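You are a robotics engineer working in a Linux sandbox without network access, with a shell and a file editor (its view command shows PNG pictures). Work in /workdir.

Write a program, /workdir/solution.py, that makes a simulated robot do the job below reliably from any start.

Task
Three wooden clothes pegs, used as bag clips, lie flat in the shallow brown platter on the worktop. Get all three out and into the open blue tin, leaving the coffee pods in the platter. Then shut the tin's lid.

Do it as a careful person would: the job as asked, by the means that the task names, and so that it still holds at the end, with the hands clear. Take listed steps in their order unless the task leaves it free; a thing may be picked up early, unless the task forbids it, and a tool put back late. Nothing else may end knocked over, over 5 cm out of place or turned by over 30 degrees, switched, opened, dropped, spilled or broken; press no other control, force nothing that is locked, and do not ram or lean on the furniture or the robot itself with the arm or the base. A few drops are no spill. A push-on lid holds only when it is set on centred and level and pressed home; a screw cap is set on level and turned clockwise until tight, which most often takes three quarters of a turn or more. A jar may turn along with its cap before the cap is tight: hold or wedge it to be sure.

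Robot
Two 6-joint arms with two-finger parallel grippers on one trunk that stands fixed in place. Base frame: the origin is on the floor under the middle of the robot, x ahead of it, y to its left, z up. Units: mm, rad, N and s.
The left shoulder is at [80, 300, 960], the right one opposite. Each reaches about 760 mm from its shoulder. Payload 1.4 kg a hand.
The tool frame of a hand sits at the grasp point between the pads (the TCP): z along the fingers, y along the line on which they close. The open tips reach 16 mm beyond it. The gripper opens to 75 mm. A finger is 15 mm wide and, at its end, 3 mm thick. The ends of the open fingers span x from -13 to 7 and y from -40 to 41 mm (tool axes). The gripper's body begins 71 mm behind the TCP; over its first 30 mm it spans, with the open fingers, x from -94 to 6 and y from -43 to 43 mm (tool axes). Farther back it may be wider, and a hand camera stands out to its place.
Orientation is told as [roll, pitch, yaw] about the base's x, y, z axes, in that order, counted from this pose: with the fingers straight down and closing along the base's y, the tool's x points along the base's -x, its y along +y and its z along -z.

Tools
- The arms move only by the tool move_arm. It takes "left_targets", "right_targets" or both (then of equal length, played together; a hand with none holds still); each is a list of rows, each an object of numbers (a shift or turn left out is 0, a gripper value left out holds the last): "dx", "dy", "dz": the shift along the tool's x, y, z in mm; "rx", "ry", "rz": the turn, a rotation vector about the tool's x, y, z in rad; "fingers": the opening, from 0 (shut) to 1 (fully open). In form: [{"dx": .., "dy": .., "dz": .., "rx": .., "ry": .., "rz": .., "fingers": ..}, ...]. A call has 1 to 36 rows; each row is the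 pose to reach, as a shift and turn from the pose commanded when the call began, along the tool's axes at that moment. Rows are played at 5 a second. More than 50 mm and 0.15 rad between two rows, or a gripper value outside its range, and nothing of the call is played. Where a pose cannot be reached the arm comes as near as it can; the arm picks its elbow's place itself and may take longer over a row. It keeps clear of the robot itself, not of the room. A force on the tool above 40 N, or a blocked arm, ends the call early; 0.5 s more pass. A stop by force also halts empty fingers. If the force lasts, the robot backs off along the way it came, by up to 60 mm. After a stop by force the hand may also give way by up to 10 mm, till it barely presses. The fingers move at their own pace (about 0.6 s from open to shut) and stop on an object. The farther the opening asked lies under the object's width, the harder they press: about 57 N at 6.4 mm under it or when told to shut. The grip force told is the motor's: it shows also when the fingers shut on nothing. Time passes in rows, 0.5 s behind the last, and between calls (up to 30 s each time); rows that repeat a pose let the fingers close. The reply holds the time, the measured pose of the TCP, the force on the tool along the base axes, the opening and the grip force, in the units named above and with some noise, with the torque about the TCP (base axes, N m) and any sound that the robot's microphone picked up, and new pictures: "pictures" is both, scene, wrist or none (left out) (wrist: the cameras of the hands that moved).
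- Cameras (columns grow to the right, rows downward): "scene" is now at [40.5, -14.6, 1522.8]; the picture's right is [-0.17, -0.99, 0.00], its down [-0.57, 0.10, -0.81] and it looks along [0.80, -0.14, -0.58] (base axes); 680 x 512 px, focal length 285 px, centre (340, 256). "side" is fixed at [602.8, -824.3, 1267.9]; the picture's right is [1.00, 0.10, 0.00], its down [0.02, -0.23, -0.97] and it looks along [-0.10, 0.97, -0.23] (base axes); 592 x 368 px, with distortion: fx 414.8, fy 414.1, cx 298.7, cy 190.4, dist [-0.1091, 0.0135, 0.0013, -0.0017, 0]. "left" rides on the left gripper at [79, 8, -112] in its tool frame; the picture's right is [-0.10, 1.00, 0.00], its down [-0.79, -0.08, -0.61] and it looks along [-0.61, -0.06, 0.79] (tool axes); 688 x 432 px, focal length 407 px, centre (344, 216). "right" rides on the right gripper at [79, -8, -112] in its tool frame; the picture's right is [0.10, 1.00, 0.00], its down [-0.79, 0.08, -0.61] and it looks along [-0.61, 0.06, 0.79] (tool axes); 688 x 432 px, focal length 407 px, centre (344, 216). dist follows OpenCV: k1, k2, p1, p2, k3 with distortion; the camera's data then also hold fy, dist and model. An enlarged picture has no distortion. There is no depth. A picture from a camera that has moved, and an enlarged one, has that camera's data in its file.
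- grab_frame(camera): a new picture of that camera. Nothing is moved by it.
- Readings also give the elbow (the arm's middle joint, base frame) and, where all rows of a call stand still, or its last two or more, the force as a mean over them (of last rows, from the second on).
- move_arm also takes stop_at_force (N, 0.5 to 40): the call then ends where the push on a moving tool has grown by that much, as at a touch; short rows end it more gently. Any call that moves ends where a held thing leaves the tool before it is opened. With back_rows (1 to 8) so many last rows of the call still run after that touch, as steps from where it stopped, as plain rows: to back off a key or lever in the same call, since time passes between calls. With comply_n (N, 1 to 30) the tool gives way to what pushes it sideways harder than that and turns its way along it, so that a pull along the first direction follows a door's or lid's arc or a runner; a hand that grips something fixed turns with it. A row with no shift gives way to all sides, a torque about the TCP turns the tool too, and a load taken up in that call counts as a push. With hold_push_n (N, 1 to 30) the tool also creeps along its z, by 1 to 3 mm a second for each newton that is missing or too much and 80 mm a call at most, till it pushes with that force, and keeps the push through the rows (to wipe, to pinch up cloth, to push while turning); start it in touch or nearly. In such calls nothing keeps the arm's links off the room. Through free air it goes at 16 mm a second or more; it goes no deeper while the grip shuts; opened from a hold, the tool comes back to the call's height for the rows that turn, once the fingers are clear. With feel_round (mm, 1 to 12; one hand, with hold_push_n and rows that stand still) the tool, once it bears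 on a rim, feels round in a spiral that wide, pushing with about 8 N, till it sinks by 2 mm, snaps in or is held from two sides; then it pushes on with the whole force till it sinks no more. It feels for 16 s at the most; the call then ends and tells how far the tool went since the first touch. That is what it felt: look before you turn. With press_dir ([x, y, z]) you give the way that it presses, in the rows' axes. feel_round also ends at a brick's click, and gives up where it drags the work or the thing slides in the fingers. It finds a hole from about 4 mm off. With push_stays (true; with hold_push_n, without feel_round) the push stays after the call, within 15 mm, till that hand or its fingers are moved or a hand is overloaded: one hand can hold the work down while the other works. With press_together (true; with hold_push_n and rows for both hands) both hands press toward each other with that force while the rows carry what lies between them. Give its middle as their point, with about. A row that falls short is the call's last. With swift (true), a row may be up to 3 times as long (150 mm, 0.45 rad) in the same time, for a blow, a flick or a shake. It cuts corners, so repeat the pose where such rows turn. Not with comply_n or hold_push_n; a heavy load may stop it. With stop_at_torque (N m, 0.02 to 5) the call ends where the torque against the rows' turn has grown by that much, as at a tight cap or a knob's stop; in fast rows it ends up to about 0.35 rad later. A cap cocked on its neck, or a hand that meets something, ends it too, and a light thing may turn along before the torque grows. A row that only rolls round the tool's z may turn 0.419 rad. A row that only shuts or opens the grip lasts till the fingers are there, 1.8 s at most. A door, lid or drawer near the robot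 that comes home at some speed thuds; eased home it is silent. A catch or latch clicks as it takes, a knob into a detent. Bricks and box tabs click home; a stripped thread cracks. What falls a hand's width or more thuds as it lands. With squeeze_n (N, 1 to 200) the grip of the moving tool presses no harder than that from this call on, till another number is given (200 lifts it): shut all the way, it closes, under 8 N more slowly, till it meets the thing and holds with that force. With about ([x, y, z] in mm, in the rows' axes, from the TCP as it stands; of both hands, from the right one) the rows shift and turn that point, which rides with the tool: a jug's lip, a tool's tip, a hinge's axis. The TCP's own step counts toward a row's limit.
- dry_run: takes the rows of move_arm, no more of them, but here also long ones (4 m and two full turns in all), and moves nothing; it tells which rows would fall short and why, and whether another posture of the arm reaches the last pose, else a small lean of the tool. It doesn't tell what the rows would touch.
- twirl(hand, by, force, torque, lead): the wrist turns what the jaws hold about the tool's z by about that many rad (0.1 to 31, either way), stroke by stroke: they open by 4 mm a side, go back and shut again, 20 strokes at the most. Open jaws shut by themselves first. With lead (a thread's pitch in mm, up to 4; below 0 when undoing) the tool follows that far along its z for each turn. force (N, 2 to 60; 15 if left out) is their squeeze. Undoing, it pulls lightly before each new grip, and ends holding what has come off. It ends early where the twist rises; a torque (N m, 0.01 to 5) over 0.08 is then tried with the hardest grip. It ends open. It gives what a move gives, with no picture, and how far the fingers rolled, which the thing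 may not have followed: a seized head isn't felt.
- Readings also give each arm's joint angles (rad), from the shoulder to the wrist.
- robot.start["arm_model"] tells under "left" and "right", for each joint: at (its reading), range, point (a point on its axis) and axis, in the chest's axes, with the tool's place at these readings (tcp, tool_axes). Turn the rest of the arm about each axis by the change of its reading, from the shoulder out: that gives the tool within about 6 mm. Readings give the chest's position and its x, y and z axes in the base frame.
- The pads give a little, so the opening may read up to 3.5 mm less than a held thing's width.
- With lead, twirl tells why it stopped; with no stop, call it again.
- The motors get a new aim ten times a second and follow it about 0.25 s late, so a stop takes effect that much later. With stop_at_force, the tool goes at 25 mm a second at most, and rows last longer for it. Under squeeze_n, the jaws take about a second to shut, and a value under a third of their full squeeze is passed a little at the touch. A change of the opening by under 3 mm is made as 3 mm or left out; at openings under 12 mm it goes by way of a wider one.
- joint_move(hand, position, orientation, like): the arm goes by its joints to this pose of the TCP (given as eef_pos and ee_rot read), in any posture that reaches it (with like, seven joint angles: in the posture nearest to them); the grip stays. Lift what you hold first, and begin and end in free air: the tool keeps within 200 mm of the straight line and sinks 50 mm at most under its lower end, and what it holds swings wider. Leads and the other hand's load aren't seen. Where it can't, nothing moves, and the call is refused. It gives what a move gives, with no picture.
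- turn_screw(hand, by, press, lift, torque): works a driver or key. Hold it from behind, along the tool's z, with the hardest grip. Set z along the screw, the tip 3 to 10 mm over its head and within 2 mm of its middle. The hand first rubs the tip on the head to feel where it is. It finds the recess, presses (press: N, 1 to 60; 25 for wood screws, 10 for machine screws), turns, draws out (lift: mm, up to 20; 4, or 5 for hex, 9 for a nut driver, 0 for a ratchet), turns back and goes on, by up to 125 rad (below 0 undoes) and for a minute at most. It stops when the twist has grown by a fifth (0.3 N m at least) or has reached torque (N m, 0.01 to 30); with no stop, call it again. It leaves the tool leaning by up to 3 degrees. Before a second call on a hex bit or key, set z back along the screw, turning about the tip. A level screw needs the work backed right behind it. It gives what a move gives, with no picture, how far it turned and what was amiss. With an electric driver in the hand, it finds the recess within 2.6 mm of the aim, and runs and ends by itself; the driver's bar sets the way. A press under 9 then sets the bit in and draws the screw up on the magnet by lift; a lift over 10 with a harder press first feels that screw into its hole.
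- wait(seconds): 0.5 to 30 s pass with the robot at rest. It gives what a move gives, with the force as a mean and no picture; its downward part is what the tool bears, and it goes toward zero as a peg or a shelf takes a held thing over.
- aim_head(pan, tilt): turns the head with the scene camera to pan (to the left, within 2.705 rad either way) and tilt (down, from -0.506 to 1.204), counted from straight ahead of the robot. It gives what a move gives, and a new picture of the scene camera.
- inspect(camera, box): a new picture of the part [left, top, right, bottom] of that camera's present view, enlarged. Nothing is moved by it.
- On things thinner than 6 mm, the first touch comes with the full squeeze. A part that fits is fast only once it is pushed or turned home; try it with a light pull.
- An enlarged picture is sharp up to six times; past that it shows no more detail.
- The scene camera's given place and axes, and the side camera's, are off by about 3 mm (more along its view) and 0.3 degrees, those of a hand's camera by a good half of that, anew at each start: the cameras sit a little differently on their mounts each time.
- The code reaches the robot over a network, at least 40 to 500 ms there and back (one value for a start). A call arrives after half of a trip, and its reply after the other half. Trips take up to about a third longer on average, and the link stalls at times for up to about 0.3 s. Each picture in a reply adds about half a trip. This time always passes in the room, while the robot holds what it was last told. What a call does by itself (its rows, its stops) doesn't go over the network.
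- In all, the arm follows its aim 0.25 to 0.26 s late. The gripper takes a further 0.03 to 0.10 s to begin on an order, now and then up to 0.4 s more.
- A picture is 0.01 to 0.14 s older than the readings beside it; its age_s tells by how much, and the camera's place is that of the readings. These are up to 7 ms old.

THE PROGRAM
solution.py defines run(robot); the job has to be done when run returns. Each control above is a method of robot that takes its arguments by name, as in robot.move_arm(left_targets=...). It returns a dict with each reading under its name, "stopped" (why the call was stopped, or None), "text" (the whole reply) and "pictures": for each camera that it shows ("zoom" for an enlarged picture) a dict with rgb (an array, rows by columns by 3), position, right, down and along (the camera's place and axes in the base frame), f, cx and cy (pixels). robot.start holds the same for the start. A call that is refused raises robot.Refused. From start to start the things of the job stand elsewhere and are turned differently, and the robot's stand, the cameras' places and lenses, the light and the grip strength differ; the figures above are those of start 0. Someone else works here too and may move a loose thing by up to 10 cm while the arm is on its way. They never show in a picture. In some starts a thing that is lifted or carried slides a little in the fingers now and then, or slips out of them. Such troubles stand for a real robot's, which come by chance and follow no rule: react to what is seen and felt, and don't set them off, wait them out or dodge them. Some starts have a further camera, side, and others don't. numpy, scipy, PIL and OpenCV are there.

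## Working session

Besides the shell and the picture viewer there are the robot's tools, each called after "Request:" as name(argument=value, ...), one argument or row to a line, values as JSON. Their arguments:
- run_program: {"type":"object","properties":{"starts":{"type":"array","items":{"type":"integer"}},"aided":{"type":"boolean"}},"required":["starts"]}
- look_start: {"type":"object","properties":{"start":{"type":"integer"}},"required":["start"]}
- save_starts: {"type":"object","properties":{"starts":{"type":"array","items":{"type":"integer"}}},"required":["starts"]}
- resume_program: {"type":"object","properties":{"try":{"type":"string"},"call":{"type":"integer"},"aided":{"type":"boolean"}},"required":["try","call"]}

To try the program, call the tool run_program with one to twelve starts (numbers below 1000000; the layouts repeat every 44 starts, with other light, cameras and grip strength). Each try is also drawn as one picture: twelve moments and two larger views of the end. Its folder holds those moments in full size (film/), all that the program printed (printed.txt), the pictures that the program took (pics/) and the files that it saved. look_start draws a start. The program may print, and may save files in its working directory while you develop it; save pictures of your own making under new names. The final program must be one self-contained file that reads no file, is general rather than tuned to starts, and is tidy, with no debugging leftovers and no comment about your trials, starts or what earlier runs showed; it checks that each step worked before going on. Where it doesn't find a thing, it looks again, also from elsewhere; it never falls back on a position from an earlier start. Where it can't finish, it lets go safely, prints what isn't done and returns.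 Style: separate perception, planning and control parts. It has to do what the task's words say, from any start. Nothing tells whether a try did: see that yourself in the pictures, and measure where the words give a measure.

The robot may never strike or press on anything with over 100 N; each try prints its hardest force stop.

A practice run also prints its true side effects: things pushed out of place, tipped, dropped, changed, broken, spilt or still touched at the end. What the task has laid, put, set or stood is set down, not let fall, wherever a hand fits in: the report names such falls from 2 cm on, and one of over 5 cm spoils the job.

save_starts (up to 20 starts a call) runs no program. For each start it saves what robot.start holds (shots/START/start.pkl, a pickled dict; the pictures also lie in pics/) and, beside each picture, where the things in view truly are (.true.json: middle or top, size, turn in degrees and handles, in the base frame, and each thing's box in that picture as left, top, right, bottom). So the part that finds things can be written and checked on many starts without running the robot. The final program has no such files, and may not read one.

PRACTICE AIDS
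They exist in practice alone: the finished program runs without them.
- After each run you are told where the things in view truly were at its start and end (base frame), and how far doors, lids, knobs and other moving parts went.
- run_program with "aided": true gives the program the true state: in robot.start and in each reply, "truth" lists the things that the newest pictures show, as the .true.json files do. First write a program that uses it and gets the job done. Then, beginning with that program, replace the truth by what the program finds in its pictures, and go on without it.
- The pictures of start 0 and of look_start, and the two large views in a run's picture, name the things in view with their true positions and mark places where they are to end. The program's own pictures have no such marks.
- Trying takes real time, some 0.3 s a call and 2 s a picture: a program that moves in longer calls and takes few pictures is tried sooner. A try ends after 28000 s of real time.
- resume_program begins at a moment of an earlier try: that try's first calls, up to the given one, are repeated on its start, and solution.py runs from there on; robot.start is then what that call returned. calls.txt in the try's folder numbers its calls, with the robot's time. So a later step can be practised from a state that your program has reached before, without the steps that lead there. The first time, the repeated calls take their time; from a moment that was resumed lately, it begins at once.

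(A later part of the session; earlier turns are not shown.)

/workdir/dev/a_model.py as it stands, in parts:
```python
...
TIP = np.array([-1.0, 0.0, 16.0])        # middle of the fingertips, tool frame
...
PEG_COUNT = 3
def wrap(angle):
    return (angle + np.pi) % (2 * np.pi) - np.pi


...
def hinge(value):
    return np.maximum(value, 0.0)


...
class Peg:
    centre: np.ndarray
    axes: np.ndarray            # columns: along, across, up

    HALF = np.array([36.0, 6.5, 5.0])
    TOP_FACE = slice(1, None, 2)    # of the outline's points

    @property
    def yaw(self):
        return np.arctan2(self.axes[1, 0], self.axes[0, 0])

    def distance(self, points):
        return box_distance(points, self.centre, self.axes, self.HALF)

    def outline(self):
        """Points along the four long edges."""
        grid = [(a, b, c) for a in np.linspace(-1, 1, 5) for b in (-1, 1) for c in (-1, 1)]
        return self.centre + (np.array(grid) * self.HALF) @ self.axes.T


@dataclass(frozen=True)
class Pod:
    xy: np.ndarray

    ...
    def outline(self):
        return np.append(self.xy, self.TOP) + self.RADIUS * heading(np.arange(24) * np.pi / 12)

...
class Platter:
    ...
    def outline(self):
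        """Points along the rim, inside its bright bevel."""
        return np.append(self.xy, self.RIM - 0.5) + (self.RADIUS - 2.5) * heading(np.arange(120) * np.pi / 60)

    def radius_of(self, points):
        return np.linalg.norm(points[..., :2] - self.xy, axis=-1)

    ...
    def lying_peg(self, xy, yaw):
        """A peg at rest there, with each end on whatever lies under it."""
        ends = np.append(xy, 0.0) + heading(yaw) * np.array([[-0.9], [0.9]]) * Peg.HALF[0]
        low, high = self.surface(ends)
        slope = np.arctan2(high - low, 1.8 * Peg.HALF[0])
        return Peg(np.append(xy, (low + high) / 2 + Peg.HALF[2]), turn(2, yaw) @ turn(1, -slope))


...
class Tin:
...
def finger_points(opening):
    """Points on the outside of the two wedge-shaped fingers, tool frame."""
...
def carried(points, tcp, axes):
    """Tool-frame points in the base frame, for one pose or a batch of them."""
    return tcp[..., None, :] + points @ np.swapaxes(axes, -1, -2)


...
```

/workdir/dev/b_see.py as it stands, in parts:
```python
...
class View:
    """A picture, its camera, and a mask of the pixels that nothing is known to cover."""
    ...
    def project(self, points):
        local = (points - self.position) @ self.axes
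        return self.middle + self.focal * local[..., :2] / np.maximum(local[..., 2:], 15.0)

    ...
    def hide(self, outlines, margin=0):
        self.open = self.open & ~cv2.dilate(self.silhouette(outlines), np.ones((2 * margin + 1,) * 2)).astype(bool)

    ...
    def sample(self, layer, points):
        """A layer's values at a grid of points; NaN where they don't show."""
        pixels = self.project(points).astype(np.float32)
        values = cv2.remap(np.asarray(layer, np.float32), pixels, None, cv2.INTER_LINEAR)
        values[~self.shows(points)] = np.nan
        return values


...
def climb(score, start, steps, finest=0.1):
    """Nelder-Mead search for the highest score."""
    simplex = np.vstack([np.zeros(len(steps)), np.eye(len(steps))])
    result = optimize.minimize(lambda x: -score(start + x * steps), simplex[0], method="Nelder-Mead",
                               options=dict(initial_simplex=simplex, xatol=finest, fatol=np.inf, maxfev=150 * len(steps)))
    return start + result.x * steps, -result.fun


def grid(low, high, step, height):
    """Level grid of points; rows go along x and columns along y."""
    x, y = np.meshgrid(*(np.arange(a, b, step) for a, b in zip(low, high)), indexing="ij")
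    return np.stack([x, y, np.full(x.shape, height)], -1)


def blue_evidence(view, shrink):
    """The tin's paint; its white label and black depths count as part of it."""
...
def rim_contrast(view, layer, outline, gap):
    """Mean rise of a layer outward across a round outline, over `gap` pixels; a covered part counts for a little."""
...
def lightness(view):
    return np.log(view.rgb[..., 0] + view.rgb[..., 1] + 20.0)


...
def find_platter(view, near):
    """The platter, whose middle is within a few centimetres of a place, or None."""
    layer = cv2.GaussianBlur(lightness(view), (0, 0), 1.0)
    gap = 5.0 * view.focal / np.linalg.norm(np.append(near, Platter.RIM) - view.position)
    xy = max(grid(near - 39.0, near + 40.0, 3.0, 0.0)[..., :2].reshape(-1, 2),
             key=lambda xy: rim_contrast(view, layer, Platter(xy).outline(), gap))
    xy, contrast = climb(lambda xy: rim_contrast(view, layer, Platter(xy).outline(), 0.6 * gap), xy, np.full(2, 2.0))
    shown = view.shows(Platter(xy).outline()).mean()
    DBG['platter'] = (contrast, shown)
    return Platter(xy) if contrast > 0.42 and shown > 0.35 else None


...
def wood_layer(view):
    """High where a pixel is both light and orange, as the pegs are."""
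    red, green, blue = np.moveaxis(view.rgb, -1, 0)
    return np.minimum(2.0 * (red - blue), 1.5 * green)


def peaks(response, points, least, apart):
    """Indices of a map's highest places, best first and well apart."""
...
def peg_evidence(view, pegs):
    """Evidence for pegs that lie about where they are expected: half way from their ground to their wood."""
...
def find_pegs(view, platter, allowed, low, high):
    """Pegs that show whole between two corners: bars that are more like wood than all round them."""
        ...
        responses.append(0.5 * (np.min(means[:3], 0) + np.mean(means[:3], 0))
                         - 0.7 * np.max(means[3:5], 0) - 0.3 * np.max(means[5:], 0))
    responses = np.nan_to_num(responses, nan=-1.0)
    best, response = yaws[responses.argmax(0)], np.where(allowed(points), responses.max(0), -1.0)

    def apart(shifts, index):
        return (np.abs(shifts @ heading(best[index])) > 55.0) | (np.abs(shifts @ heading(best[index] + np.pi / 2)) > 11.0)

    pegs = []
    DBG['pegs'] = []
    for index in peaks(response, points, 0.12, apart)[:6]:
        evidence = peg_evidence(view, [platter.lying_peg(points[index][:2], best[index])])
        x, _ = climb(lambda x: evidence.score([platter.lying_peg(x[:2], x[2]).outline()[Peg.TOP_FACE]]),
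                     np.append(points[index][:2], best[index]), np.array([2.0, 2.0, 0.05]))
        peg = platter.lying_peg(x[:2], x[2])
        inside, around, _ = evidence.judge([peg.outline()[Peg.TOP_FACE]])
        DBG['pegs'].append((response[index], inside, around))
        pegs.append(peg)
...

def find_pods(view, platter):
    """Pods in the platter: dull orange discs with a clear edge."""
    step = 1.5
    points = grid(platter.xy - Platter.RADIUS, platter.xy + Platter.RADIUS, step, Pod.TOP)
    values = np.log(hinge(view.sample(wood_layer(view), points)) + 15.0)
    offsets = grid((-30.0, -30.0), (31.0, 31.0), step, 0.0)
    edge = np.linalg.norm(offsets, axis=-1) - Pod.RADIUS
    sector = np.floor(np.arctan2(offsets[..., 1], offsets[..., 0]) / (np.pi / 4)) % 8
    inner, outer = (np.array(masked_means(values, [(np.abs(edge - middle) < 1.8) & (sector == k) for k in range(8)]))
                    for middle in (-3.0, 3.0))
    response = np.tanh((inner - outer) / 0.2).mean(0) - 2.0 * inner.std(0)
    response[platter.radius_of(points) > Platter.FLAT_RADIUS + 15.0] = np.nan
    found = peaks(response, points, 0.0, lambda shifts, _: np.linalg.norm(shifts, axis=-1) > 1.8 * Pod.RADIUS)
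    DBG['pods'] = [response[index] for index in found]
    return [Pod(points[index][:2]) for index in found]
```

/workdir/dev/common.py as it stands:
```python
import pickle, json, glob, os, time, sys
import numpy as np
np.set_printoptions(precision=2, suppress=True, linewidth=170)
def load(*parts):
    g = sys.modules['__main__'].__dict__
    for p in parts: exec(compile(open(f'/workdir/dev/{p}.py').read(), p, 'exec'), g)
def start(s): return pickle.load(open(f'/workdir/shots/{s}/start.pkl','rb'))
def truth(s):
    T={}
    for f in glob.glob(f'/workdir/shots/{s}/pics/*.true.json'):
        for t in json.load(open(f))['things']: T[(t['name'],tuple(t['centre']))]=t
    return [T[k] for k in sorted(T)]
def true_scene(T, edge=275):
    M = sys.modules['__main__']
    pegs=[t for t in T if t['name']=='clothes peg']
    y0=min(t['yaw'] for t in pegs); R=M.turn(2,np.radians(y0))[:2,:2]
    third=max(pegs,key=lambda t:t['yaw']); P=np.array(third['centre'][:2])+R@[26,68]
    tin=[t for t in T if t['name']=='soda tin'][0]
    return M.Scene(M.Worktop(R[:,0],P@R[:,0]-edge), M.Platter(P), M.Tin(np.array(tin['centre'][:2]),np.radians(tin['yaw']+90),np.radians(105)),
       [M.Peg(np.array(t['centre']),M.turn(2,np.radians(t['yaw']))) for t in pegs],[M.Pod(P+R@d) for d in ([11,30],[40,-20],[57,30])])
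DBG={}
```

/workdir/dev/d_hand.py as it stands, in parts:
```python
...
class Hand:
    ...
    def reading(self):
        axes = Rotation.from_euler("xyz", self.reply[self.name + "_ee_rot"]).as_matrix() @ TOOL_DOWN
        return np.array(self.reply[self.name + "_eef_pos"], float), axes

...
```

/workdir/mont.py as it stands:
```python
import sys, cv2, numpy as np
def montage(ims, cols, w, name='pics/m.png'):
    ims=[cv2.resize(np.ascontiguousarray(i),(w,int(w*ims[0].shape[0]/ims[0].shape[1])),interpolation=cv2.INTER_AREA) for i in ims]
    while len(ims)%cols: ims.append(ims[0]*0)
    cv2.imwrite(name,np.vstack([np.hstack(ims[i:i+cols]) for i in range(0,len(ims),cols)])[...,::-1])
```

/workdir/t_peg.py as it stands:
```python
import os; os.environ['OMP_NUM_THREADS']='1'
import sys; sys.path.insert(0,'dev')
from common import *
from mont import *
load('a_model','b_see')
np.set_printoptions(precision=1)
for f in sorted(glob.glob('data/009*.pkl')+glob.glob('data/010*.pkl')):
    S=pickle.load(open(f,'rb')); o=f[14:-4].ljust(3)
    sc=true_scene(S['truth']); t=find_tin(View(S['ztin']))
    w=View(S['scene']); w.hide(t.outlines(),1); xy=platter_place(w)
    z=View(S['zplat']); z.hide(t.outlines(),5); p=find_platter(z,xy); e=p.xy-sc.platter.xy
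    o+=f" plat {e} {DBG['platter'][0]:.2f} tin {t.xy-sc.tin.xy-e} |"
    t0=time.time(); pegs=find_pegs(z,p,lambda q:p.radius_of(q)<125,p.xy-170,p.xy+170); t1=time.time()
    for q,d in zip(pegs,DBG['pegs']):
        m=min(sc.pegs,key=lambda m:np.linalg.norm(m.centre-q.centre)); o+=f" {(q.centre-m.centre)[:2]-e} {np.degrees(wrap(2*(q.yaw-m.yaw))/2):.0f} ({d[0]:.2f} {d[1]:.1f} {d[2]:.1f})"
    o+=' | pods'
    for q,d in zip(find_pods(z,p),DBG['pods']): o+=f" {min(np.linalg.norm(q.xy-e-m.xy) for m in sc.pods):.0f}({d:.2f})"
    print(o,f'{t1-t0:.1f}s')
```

```bash
cd /workdir && python3 - <<'E'
s=open('t_peg.py').read()
s=s.replace("p=find_platter(z,xy); e=","p=find_platter(z,xy)\n    if p is None: print(o,DBG['platter'],xy-sc.platter.xy); continue\n    e=")
open('t_peg.py','w').write(s)
E
python3 t_peg.py | sed -E 's/ +/ /g'
```

```text
0 plat [-1. 0.2] 0.72 tin [ 2.3 -0.8] | [ 1.3 -0.5] -0 (0.78 0.1 -0.8) | pods 85(0.21) 1.0s
1 (np.float64(0.4177418351173401), np.float64(0.85)) [ 2. -4.]
10 plat [-4. 4.9] 0.79 tin [ 3.6 -2.4] | [0.9 0.3] -0 (0.79 0.2 -0.8) [ 3.6 -1. ] 1 (0.76 0.2 -0.9) [ 2.4 -0.7] -0 (0.74 0.2 -1.0) [ 2.3 -0.5] 0 (0.21 0.2 -1.0) [ 1.2 -1. ] 0 (0.21 0.2 -1.0) [98.7 4.9] 2 (0.21 0.8 0.7) | pods 2(0.97) 2(0.94) 1(0.89) 44(0.25) 52(0.21) 82(0.15) 104(0.14) 68(0.14) 88(0.12) 46(0.02) 94(0.01) 47(0.00) 1.3s
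12 plat [-1. 3.4] 0.79 tin [ 3.7 -2.6] | [0.2 0.2] 0 (0.84 0.2 -0.7) [ 7.3 -0.4] 0 (0.75 0.2 -0.9) [ 1.2 -0.8] 1 (0.73 0.2 -1.0) [97.9 4.3] -11 (0.22 0.8 0.5) [ 24.7 -21.6] 80 (0.20 -0.4 -0.6) [0.9 0.3] -0 (0.19 0.2 -0.6) | pods 2(0.97) 1(0.95) 2(0.93) 49(0.24) 90(0.21) 48(0.16) 120(0.16) 65(0.12) 53(0.12) 103(0.10) 71(0.08) 57(0.07) 67(0.06) 1.3s
13 plat [-1.8 4.8] 0.71 tin [4.4 0.4] | [8.8 1.2] -0 (0.81 0.1 -0.7) [1.8 0.5] 0 (0.75 0.2 -0.8) [12.5 0.1] 1 (0.71 0.1 -0.9) [ 0.6 -0.2] -0 (0.25 0.2 -0.7) [-24.6 1.3] -3 (0.21 -0.1 -0.7) [-42.8 11.9] -7 (0.20 -0.6 -0.9) | pods 2(0.94) 3(0.91) 2(0.90) 54(0.17) 101(0.17) 57(0.12) 46(0.12) 88(0.10) 111(0.09) 73(0.07) 91(0.06) 63(0.05) 63(0.05) 74(0.03) 129(0.01) 1.2s
17 plat [-5.9 -2.4] 0.78 tin [3.8 0.3] | [9.8 0.2] 1 (0.79 0.1 -0.8) [ 1.8 -0.5] 1 (0.77 0.2 -0.9) [ 2.5 -0.5] 0 (0.73 0.2 -0.8) [ 1.7 -0.8] -0 (0.27 0.2 -0.9) [ 1.4 -0.9] -0 (0.22 0.2 -0.8) [ 2.4 -0.8] -0 (0.17 0.2 -0.8) | pods 3(0.95) 2(0.91) 3(0.81) 88(0.24) 83(0.19) 103(0.18) 47(0.18) 67(0.12) 131(0.06) 89(0.04) 70(0.04) 1.2s
2 plat [ 3.5 -0.8] 0.77 tin [ 0.8 -1.4] | [1.6 0.1] -0 (0.84 0.2 -0.8) [ 2.2 -0.3] 1 (0.75 0.2 -0.9) [ 5.8 -0.6] -0 (0.74 0.2 -0.9) [97.9 5.2] 4 (0.19 0.8 0.7) [10.6 19.6] -51 (0.18 -0.3 -0.6) [ 1.8 -0.6] -0 (0.16 0.2 -1.0) | pods 2(0.99) 3(0.93) 3(0.92) 47(0.21) 52(0.19) 47(0.18) 78(0.15) 67(0.13) 59(0.12) 94(0.09) 46(0.04) 79(0.04) 77(0.03) 120(0.02) 1.3s
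27 plat [4.5 8.3] 0.60 tin [ 0.2 -0.2] | [1.9 0.4] 0 (0.74 0.2 -0.6) [ 1.6 -0.2] -0 (0.62 0.2 -1.0) [ 1.2 -0.1] -0 (0.56 0.2 -0.6) [ 84. -65.9] -19 (0.22 0.8 0.6) [1.7 0.1] -0 (0.19 0.2 -1.0) [ 1.5 -0.3] 0 (0.16 0.2 -0.6) | pods 3(0.99) 3(0.97) 4(0.89) 103(0.32) 133(0.23) 48(0.20) 79(0.11) 58(0.10) 128(0.06) 47(0.02) 1.2s
39 plat [-16.1 2.3] 0.61 tin [8. 1.] | [1. 0.2] 0 (0.69 0.2 -0.9) [ 1.6 -0.8] -0 (0.32 0.4 -0.9) [1.1 0.2] -0 (0.26 0.2 -0.9) [105.5 7.4] -5 (0.20 0.8 0.8) [ 0.6 -0.8] 0 (0.18 0.4 -0.8) [2.3 1.8] -15 (0.17 0.1 -0.4) | pods 2(0.98) 1(0.92) 1(0.90) 48(0.17) 101(0.16) 73(0.15) 53(0.11) 70(0.11) 53(0.11) 92(0.06) 53(0.02) 84(0.00) 80(0.00) 1.2s
4 plat [-3.2 0.8] 0.74 tin [4.1 0.6] | [1.2 0.1] -0 (0.83 0.2 -0.7) [2.1 0.1] -1 (0.66 0.3 -0.9) [ 1.1 -0.1] -1 (0.21 0.2 -0.7) [98.8 3.6] 4 (0.16 0.7 0.5) [1. 0.1] 0 (0.15 0.2 -0.7) [2.8 0. ] -0 (0.15 0.3 -1.0) | pods 2(0.91) 2(0.87) 51(0.24) 114(0.16) 51(0.15) 79(0.14) 67(0.12) 48(0.12) 1.3s
5 plat [ 5.2 -0.2] 0.54 tin [ 1.1 -1.2] | [7.1 0.7] 0 (0.83 0.2 -0.8) [1.2 0.5] 0 (0.77 0.3 -0.9) [0.4 0.4] -0 (0.61 0.4 -0.8) [0.9 0.4] -0 (0.25 0.4 -0.9) [ 26. -18.2] 79 (0.19 -0.4 -0.6) [100.4 3.3] -16 (0.19 0.7 0.6) | pods 2(0.98) 2(0.95) 1(0.91) 52(0.21) 44(0.20) 67(0.20) 88(0.19) 101(0.18) 108(0.09) 80(0.09) 63(0.06) 44(0.01) 52(0.00) 1.3s
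8 plat [ 2.8 -1.7] 0.64 tin [1.5 0. ] | [ 1.5 -0. ] -0 (0.76 0.2 -0.8) [28.4 12.6] -83 (0.20 -0.4 -0.6) [ 0.9 -0.2] -0 (0.18 0.2 -0.7) [ 1.4 -0. ] -0 (0.16 0.2 -0.8) [42.1 9.1] 23 (0.15 -0.5 -0.7) [101.6 8.5] 14 (0.14 0.7 0.5) | pods 3(0.91) 2(0.89) 3(0.80) 120(0.17) 49(0.12) 52(0.10) 60(0.09) 76(0.08) 62(0.08) 89(0.06) 68(0.05) 1.3s
22 plat [-1.1 -3.9] 0.68 tin [ 4.5 -0.9] | [ 1.8 -0.3] -0 (0.71 0.3 -0.7) [ 1.5 -0.4] -0 (0.25 0.5 -0.9) [11. -0.1] 2 (0.19 0.2 -0.9) [29.8 20.2] 81 (0.17 -0.4 -0.6) [ 1.9 -0.3] -0 (0.17 0.3 -0.7) [100.6 7.1] 13 (0.15 0.7 0.4) | pods 2(0.90) 3(0.89) 3(0.76) 60(0.29) 117(0.22) 47(0.20) 84(0.19) 93(0.19) 60(0.19) 58(0.18) 50(0.16) 81(0.13) 66(0.09) 79(0.09) 51(0.07) 94(0.03) 54(0.02) 1.3s
36 plat [-3.2 -3.7] 0.72 tin [3.4 0.2] | [ 1.8 -0.6] -0 (0.73 0.2 -0.8) [ 3.6 -2.4] 0 (0.73 0.2 -0.8) [ 1.9 -0.9] -0 (0.68 0.2 -1.0) [ 84. -66.3] -19 (0.19 0.8 0.6) [7.6 9.5] 82 (0.17 -0.5 -0.6) [ 1.6 -0.6] 1 (0.17 0.2 -0.9) | pods 4(0.98) 3(0.97) 3(0.87) 108(0.29) 94(0.24) 53(0.22) 74(0.15) 54(0.14) 48(0.13) 51(0.09) 69(0.04) 49(0.03) 103(0.00) 1.3s
44 plat [6.1 3.4] 0.57 tin [-0.4 0.6] | [7.5 1.4] 2 (0.81 0.1 -0.8) [0.6 0.6] -0 (0.17 0.2 -0.8) | pods 83(0.11) 65(0.00) 1.1s
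54 plat [ 0.8 -2.4] 0.58 tin [1.8 3.2] | [1.2 0.8] 0 (0.78 0.2 -0.7) [2.7 0.8] 1 (0.77 0.2 -0.9) [1.7 0.5] -1 (0.75 0.2 -1.0) [13.7 1. ] 0 (0.23 0.1 -0.9) [36.6 -8.7] -37 (0.21 -0.6 -0.8) [1.2 0.8] -1 (0.19 0.2 -1.0) | pods 2(0.96) 3(0.89) 2(0.76) 45(0.37) 83(0.22) 85(0.20) 55(0.15) 105(0.14) 97(0.07) 46(0.07) 60(0.00) 1.3s
57 plat [-8.6 2.6] 0.71 tin [ 4.4 -0.8] | [10.1 1.2] 1 (0.81 0.1 -0.7) [ 1.8 -0.2] 0 (0.79 0.2 -0.9) [2.7 0. ] -0 (0.77 0.2 -0.8) [ 0.5 -0.3] 1 (0.25 0.2 -0.7) [ 1.8 -0.2] 1 (0.23 0.2 -0.8) [ 1.9 -0. ] 0 (0.20 0.2 -0.8) | pods 3(0.94) 2(0.91) 1(0.79) 119(0.26) 97(0.16) 79(0.16) 48(0.16) 51(0.13) 87(0.12) 121(0.11) 63(0.07) 66(0.01) 1.3s
61 plat [-8.1 4. ] 0.81 tin [ 4.1 -2.3] | [ 1.7 -0.3] 1 (0.81 0.1 -0.7) [ 1. -0.8] 0 (0.72 0.2 -0.9) [ 9.6 -0.3] 1 (0.71 0.1 -0.8) [-34.7 0.6] -4 (0.22 -0.3 -0.8) [ 1.8 -0.4] -0 (0.21 0.2 -0.8) [4.6 0.4] 1 (0.20 0.1 -0.7) | pods 2(0.95) 2(0.95) 3(0.80) 73(0.22) 52(0.21) 67(0.19) 98(0.16) 58(0.14) 96(0.11) 57(0.08) 67(0.03) 103(0.02) 1.3s
```

```bash
cd /workdir && cat > t_rim.py <<'E'
import sys; sys.path.insert(0,'dev')
from common import *
from mont import *
load('a_model','b_see')
ims=[]
for n in ('009_start2','009_start12'):
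    S=pickle.load(open(f'data/{n}.pkl','rb')); sc=true_scene(S['truth']); v=View(S['zplat'])
    p=find_platter(v,sc.platter.xy); q=find_pegs(v,p,lambda q:p.radius_of(q)<125,p.xy-170,p.xy+170)[0]
    g=grid((-15,-50),(15,50),0.1,5.0); P=q.centre+g[...,[1,0,2]]@q.axes.T
    im=np.clip(np.nan_to_num(v.sample(v.rgb,P))*1.3,0,255).astype(np.uint8)
    im[::50,::4]=255; im[::4,::100]=255; ims.append(im)
montage(ims,1,1000)
E
python3 t_rim.py
```

```text
(no output)
```

View /workdir/pics/m.png

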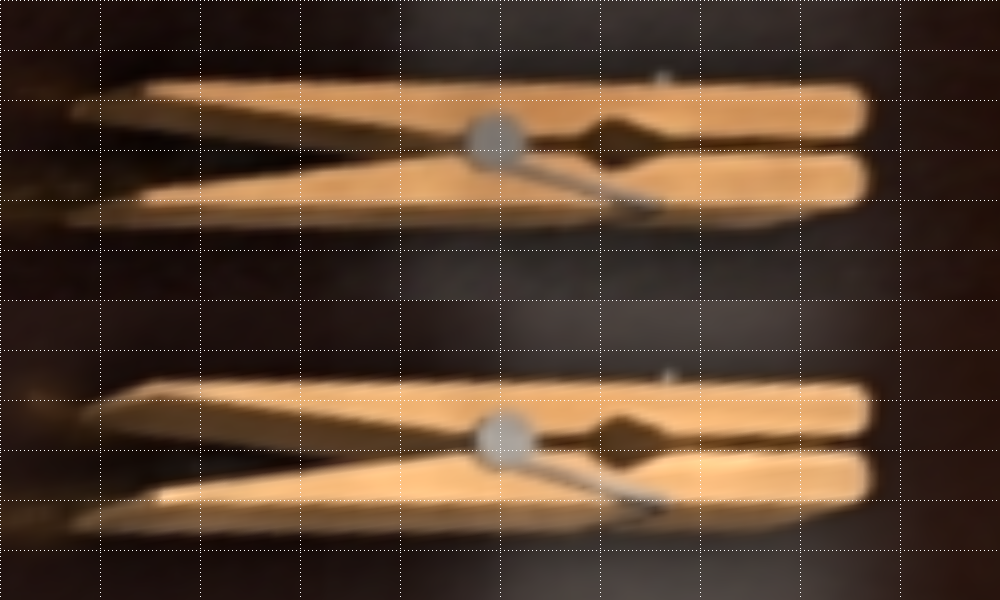

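```bash
cd /workdir && python3 - <<'E'
s=open('dev/a_model.py').read()
s=s.replace("    TOP_FACE = slice(1, None, 2)    # of the outline's points\n","    JAW = np.array([(36.0, 0.5, 5.0), (36.0, 6.0, 5.0), (-36.0, 6.0, 5.0), (-36.0, 4.6, 5.0), (-4.0, 0.5, 5.0)])\n")
s=s.replace("# columns: along, across, up","# columns: toward the head, across, up")
s=s.replace('''        return self.centre + (np.array(grid) * self.HALF) @ self.axes.T
''','''        return self.centre + (np.array(grid) * self.HALF) @ self.axes.T

    def faces(self):
        """Corners of the two wooden halves' top faces."""
        return [self.centre + (self.JAW * (1.0, side, 1.0)) @ self.axes.T for side in (-1.0, 1.0)]
''')
s=s.replace("np.append(self.xy, self.RIM - 0.5) + (self.RADIUS - 2.5)","np.append(self.xy, self.RIM - 2.5) + (self.RADIUS - 2.0)")
open('dev/a_model.py','w').write(s)

s=open('dev/b_see.py').read()
a=s.index("    pegs = []\n    DBG['pegs']"); b=s.index('def find_pods')
s=s[:a]+'''    found = peaks(response, points, 0.3, apart)[:PEG_COUNT + 2]
    DBG['pegs'] = [response[index] for index in found]
    return [fit_peg(view, platter, points[index][:2], best[index]) for index in found]


def fit_peg(view, platter, xy, yaw):
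    evidence = peg_evidence(view, [platter.lying_peg(xy, yaw)])
    fits = [climb(lambda x: evidence.score(platter.lying_peg(x[:2], x[2]).faces()), np.append(xy, yaw + flip),
                  np.array([3.0, 3.0, 0.06])) for flip in (0.0, np.pi)]
    x, _ = max(fits, key=lambda fit: fit[1])
    return platter.lying_peg(x[:2], x[2])


'''+s[b:]
s=s.replace("found = peaks(response, points, 0.0, lambda","found = peaks(response, points, 0.55, lambda")
s=s.replace('''    xy, contrast = climb(lambda xy: rim_contrast(view, layer, Platter(xy).outline(), 0.6 * gap), xy, np.full(2, 2.0))''',
'''    xy, contrast = climb(lambda xy: rim_contrast(view, layer, Platter(xy).outline(), gap), xy, np.full(2, 2.0))''')
s+='''

def sight_hand(view, tip, score):
    """The shift and twist of the hand, from its reading, that make its camera's picture agree best with the scene.

    score takes a function that brings points of the scene into the frame of the reading.
    """
    usual = np.array([4.0, 4.0, 7.0, 0.05, 0.05, 0.05])

    def gain(x):
        twist = Rotation.from_rotvec(x[3:] * usual[3:]).as_matrix()
        return score(lambda points: tip + (points - tip - x[:3] * usual[:3]) @ twist) - 40.0 * x @ x

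    result = optimize.differential_evolution(lambda x: -gain(x), [(-3.5, 3.5)] * 6, popsize=10, maxiter=70, tol=0.0,
                                             recombination=0.9, polish=False, seed=0, x0=np.zeros(6))
    DBG['sight'] = (gain(np.zeros(6)), -result.fun)
    return result.x[:3] * usual[:3], Rotation.from_rotvec(result.x[3:] * usual[3:]).as_matrix()


def tin_score(view, tin):
    evidence, outlines = blue_evidence(view, 2), tin.outlines()[:2]
    return lambda bring: evidence.score([bring(points) for points in outlines])


def platter_score(view, scene):
    """Agreement of a picture with the platter's rim, the pods and the pegs."""
    light, wood = (cv2.GaussianBlur(layer, (0, 0), 1.5) for layer in (lightness(view), -np.log(hinge(wood_layer(view)) + 15.0)))
    evidence = peg_evidence(view, scene.pegs) if scene.pegs else None
    faces, rim, pods = [face for peg in scene.pegs for face in peg.faces()], scene.platter.outline(), [pod.outline() for pod in scene.pods]

    def score(bring):
        return (3000.0 * rim_contrast(view, light, bring(rim), 6.0)
                + sum(400.0 * rim_contrast(view, wood, bring(pod), 5.0) for pod in pods)
                + (evidence.score([bring(face) for face in faces]) if faces else 0.0))
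    return score


def hand_outlines(tcp, axes, opening):
    """The two fingers and the gripper's body, as its own camera sees them."""
    points = finger_points(opening)
    parts = [np.vstack([side, side * (1.0, 0.0, 1.0) + (0.0, sign * opening / 2, 0.0)])
             for sign in (-1.0, 1.0) for side in [points[points[:, 1] * sign > 0.0]]]
    body = np.array([(x, y, z) for x in (-100.0, 10.0) for y in (-62.0, 62.0) for z in (-85.0, -58.0)])
    return [carried(part, tcp, axes) for part in (*parts, body)]
'''
open('dev/b_see.py','w').write(s)
E
python3 - <<'E'
s=open('/workdir/t_peg.py').read()
s=s.replace('''({d[0]:.2f} {d[1]:.1f} {d[2]:.1f})''','''({d:.2f})''').replace("wrap(2*(q.yaw-m.yaw))/2","wrap(q.yaw-m.yaw)").replace('''({d:.2f})"\n    print''','''"\n    print''').replace("precision=1","precision=0")
open('/workdir/t_peg.py','w').write(s)
E
python3 t_peg.py | sed -E 's/ +/ /g; s/\.([] ])/\1/g'
cat > t_sight.py <<'E'
import os; os.environ['OMP_NUM_THREADS']='1'
import sys; sys.path.insert(0,'dev')
from common import *
from mont import *
load('a_model','b_see')
np.set_printoptions(precision=0); ims=[]
def draw(v,im,outs,bring,col):
    for p in outs: cv2.polylines(im,[cv2.convexHull(np.round(np.clip(v.project(bring(p)),-5e3,5e3)).astype(np.int32))],True,col)
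for f in sorted(glob.glob('data/009*.pkl')+glob.glob('data/010*.pkl')):
    S=pickle.load(open(f,'rb')); o=f[14:-4].ljust(3); sc=true_scene(S['truth'])
    for k in ('view','above','behind'):
        if k not in S: continue
        c=S[k]; tt=[t for t in c['truth'] if t['name']=='soda tin']; tin=Tin(np.array(tt[0]['centre'][:2]),np.radians(tt[0]['yaw']+90),np.radians(105)) if tt else sc.tin
        v=View(c); tcp,ax=c['pose']; tip=tcp+ax@TIP; v.hide(hand_outlines(tcp,ax,c['w']),3); t0=time.time()
        sh,tw=sight_hand(v,tip,platter_score(v,sc) if k=='view' else tin_score(v,tin))
        o+=f" | {k} {c['hand'][0]} {sh} {np.degrees(Rotation.from_matrix(tw).as_rotvec())} {DBG['sight'][1]-DBG['sight'][0]:.0f}"
        bring=lambda p: tip+(p-tip-sh)@tw; im=(c['rgb']*np.where(v.open,1,0.5)[...,None]).astype(np.uint8)
        outs=[sc.platter.outline()]+[p.outline() for p in sc.pods]+[x for p in sc.pegs for x in p.faces()] if k=='view' else tin.outlines()
        draw(v,im,outs,bring,(0,255,0)); ims.append(im)
    print(o,f'{time.time()-t0:.1f}s')
montage(ims[:12],3,500)
E
python3 t_sight.py | sed -E 's/ +/ /g; s/\.([] ])/\1/g'
```

```text
0 plat [1 0] 0.81 tin [ 0 -1] | [-2 -1] -1 (0.78) | pods 1.0s
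1 plat [11 -1] 0.62 tin [-3 1] | [-0 -1] 0 (0.77) | pods 1.1s
10 plat [-2 4] 0.82 tin [ 2 -1] | [0 1] 0 (0.77) [3 0] 0 (0.76) [1 1] 0 (0.73) | pods 2 1 2 1.1s
12 plat [1 4] 0.82 tin [ 2 -3] | [-2 -1] -0 (0.85) [-0 -1] 0 (0.75) [-1 -2] 0 (0.73) | pods 2 3 3 1.1s
13 plat [2 4] 0.71 tin [1 1] | [-3 0] -0 (0.82) [-2 1] 0 (0.75) [-2 0] -0 (0.72) | pods 2 1 3 1.2s
17 plat [-3 -3] 0.84 tin [1 1] | [-2 -0] -0 (0.78) [-1 -0] -0 (0.76) [11 -0] 180 (0.73) | pods 3 3 3 1.2s
2 plat [ 6 -1] 0.81 tin [-1 -2] | [-0 -0] 0 (0.84) [-1 -1] 0 (0.74) [-1 -1] 0 (0.74) | pods 0 2 1 1.1s
27 plat [6 9] 0.62 tin [-1 -1] | [ 1 -1] 0 (0.74) [ 0 -1] 0 (0.61) [ 0 -1] 0 (0.55) | pods 2 2 2 1.1s
39 plat [-15 4] 0.67 tin [ 6 -0] | [-1 -1] -0 (0.70) | pods 2 2 1 1.0s
4 plat [-2 2] 0.75 tin [ 2 -0] | [-1 -1] -1 (0.83) [ 1 -1] 0 (0.67) | pods 4 1 1.1s
5 plat [7 1] 0.73 tin [-1 -2] | [ 0 -1] 0 (0.83) [-1 -1] 0 (0.76) [ 0 -1] -180 (0.57) | pods 1 1 2 1.2s
8 plat [ 5 -2] 0.73 tin [-0 -0] | [-0 -1] -0 (0.75) | pods 2 1 2 1.0s
22 plat [ 1 -4] 0.75 tin [ 3 -1] | [-0 -1] -0 (0.71) | pods 0 2 2 1.1s
36 plat [-0 -5] 0.70 tin [0 1] | [-1 1] 0 (0.72) [-0 -0] 0 (0.72) [ 0 -1] 0 (0.69) | pods 0 1 1 1.2s
44 plat [8 5] 0.76 tin [-2 -1] | [ 2 -0] 0 (0.80) | pods 1.0s
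54 plat [ 2 -1] 0.79 tin [0 2] | [-1 -0] -0 (0.77) [-1 -1] -0 (0.76) [ 0 -1] 0 (0.75) | pods 1 2 1 1.1s
57 plat [-6 3] 0.69 tin [ 2 -1] | [-1 -1] -0 (0.81) [-0 -1] 0 (0.79) [10 -1] 0 (0.77) | pods 3 2 3 1.2s
61 plat [-6 4] 0.82 tin [ 2 -2] | [-1 -1] 0 (0.80) [-1 -1] 0 (0.72) [-0 -1] 1 (0.71) | pods 3 2 3 1.1s
0 | view r [ -1 -5 -12] [1 3 0] 8207 | above r [-1 -6 -9] [0 3 0] 21532 | behind r [ 7 -10 -3] [-1 -6 -4] 5720 0.7s
1 | view r [-4 2 8] [ 1 -3 1] 10143 | behind r [-4 1 6] [ 0 -4 -0] 5172 0.6s
10 | view l [ 3 7 -10] [-0 2 1] 7954 | above l [-2 -1 -1] [-1 2 2] 4170 | behind l [-2 6 6] [-3 2 1] 3670 0.7s
12 | view r [-2 -6 -9] [ 1 3 -1] 6749 | behind l [-2 5 2] [-1 1 1] 1765 0.7s
13 | behind r [-4 -8 2] [1 1 1] 8903 0.7s
17 | view r [-3 -1 2] [ 4 -1 -2] 4526 | behind l [ -2 4 -12] [ 2 2 -2] 9610 0.7s
2 | view l [-4 6 -6] [ 4 1 -1] 9158 | above l [-9 3 3] [-0 0 -2] 18774 | behind l [-6 -0 -6] [ 2 1 -1] 5806 0.7s
27 | view r [-1 -4 -7] [ 4 1 -3] 4644 | above r [-4 -6 -5] [ 4 3 -3] 18223 | behind r [ 9 -10 2] [3 5 0] 33348 0.7s
39 | view l [ 0 2 -2] [-1 1 3] 5000 | above l [-3 -3 9] [-0 2 3] 3883 | behind l [-3 3 3] [-2 2 3] 6011 0.7s
4 | view r [ 0 -10 -7] [-1 2 -1] 8282 | behind r [ 6 -7 -4] [-4 2 -2] 11760 0.6s
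5 | view r [-6 -3 12] [ 4 -3 -1] 11099 | above r [-5 4 14] [ 3 -2 -2] 14477 | behind r [-1 1 17] [ 2 -3 -1] 12103 0.7s
8 | behind l [-5 4 -2] [ 0 1 -0] 1584 0.7s
22 | behind l [ -5 10 -14] [ 5 3 -6] 6262 0.6s
36 | view r [-6 -0 -7] [-0 2 0] 11011 | behind r [ 1 -2 -0] [-1 3 1] 2705 0.6s
44 | view r [ -2 -8 -11] [1 3 0] 6019 | above r [ 0 -11 -8] [0 3 0] 31645 | behind r [-1 -7 1] [1 3 1] 9822 0.7s
54 | view l [ 1 8 -10] [-1 2 1] 8474 | above l [-4 0 -1] [-1 2 2] 6742 | behind l [-3 5 5] [-3 2 1] 3362 0.7s
57 | behind r [ -3 -10 5] [ 2 -2 2] 14497 0.7s
61 | view r [-3 -1 1] [ 4 -1 -2] 3456 | behind l [ 2 2 -13] [ 3 2 -2] 11023 0.7s
```

View /workdir/pics/m.png

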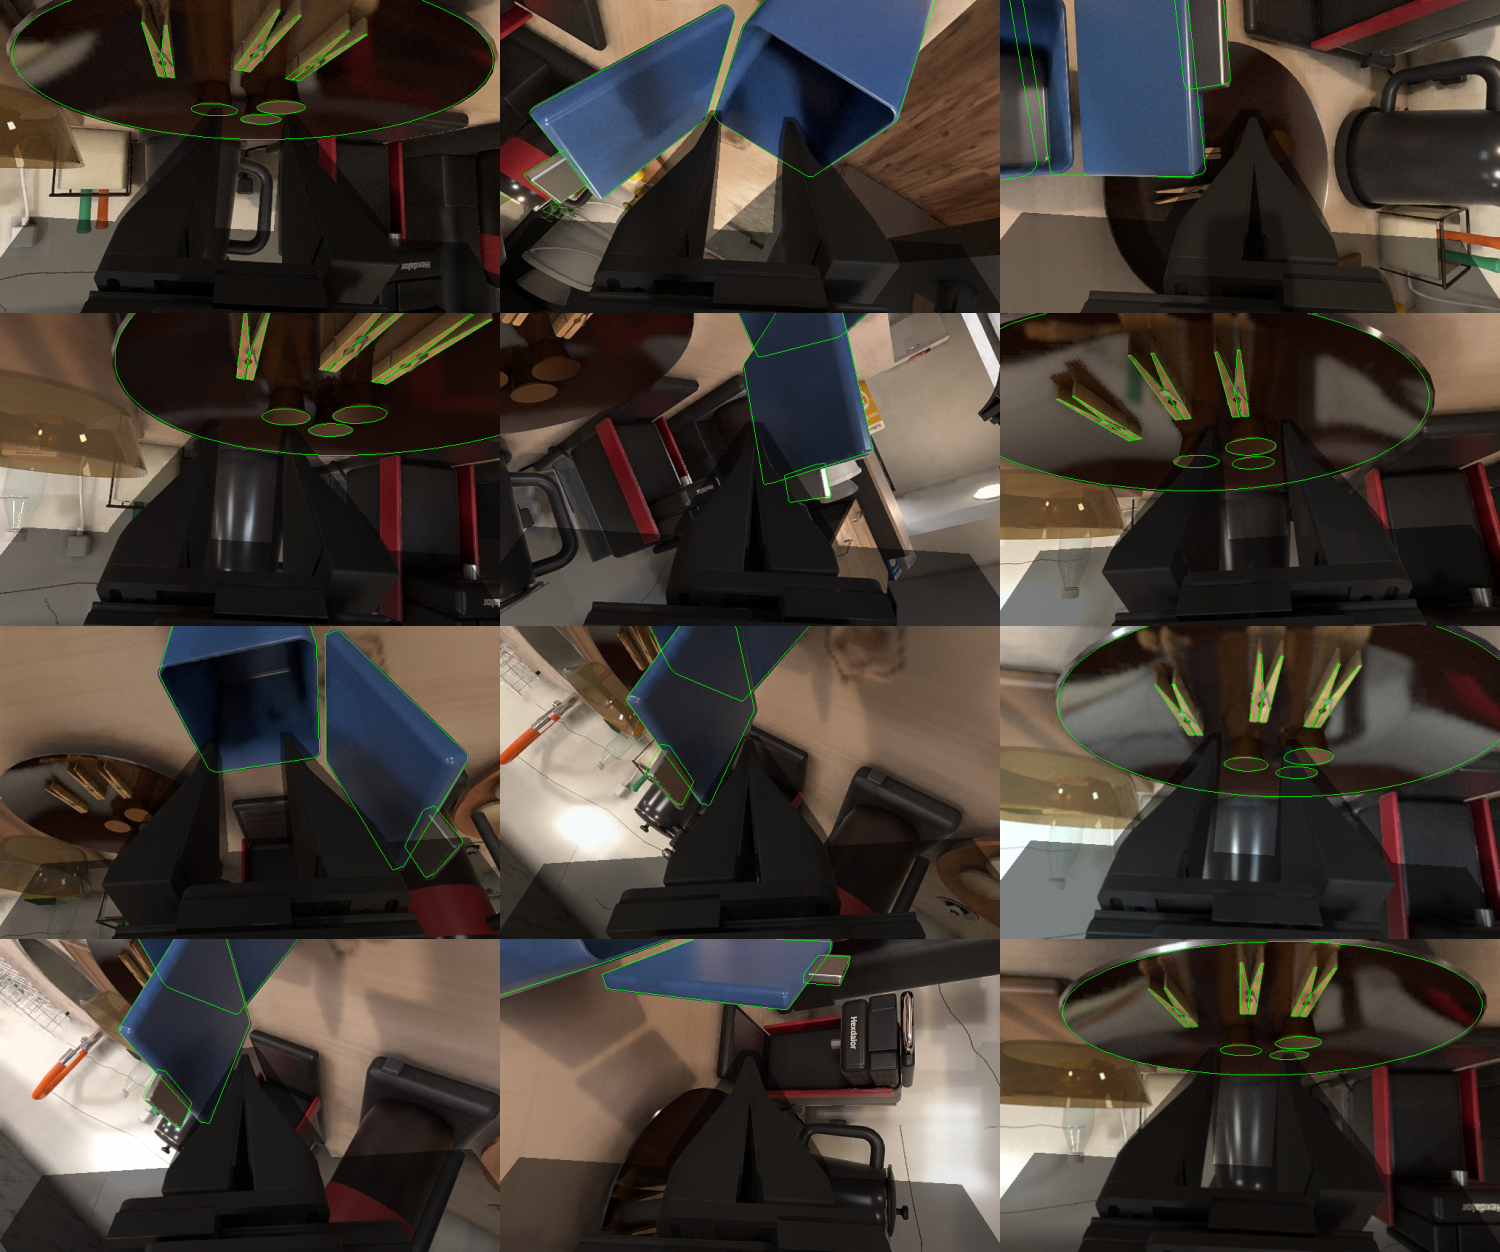

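```bash
cd /workdir && python3 - <<'E'
import pickle
from mont import *
ims=[]
for n,i in (('007_start30',0),('007_start33',2)):
    S=pickle.load(open(f'data/{n}.pkl','rb'))
    ims+=[S[f'{k}{i}']['rgb'] for k in ('held','above','in')]
montage(ims,3,460)
E
```

```text
(no output)
```

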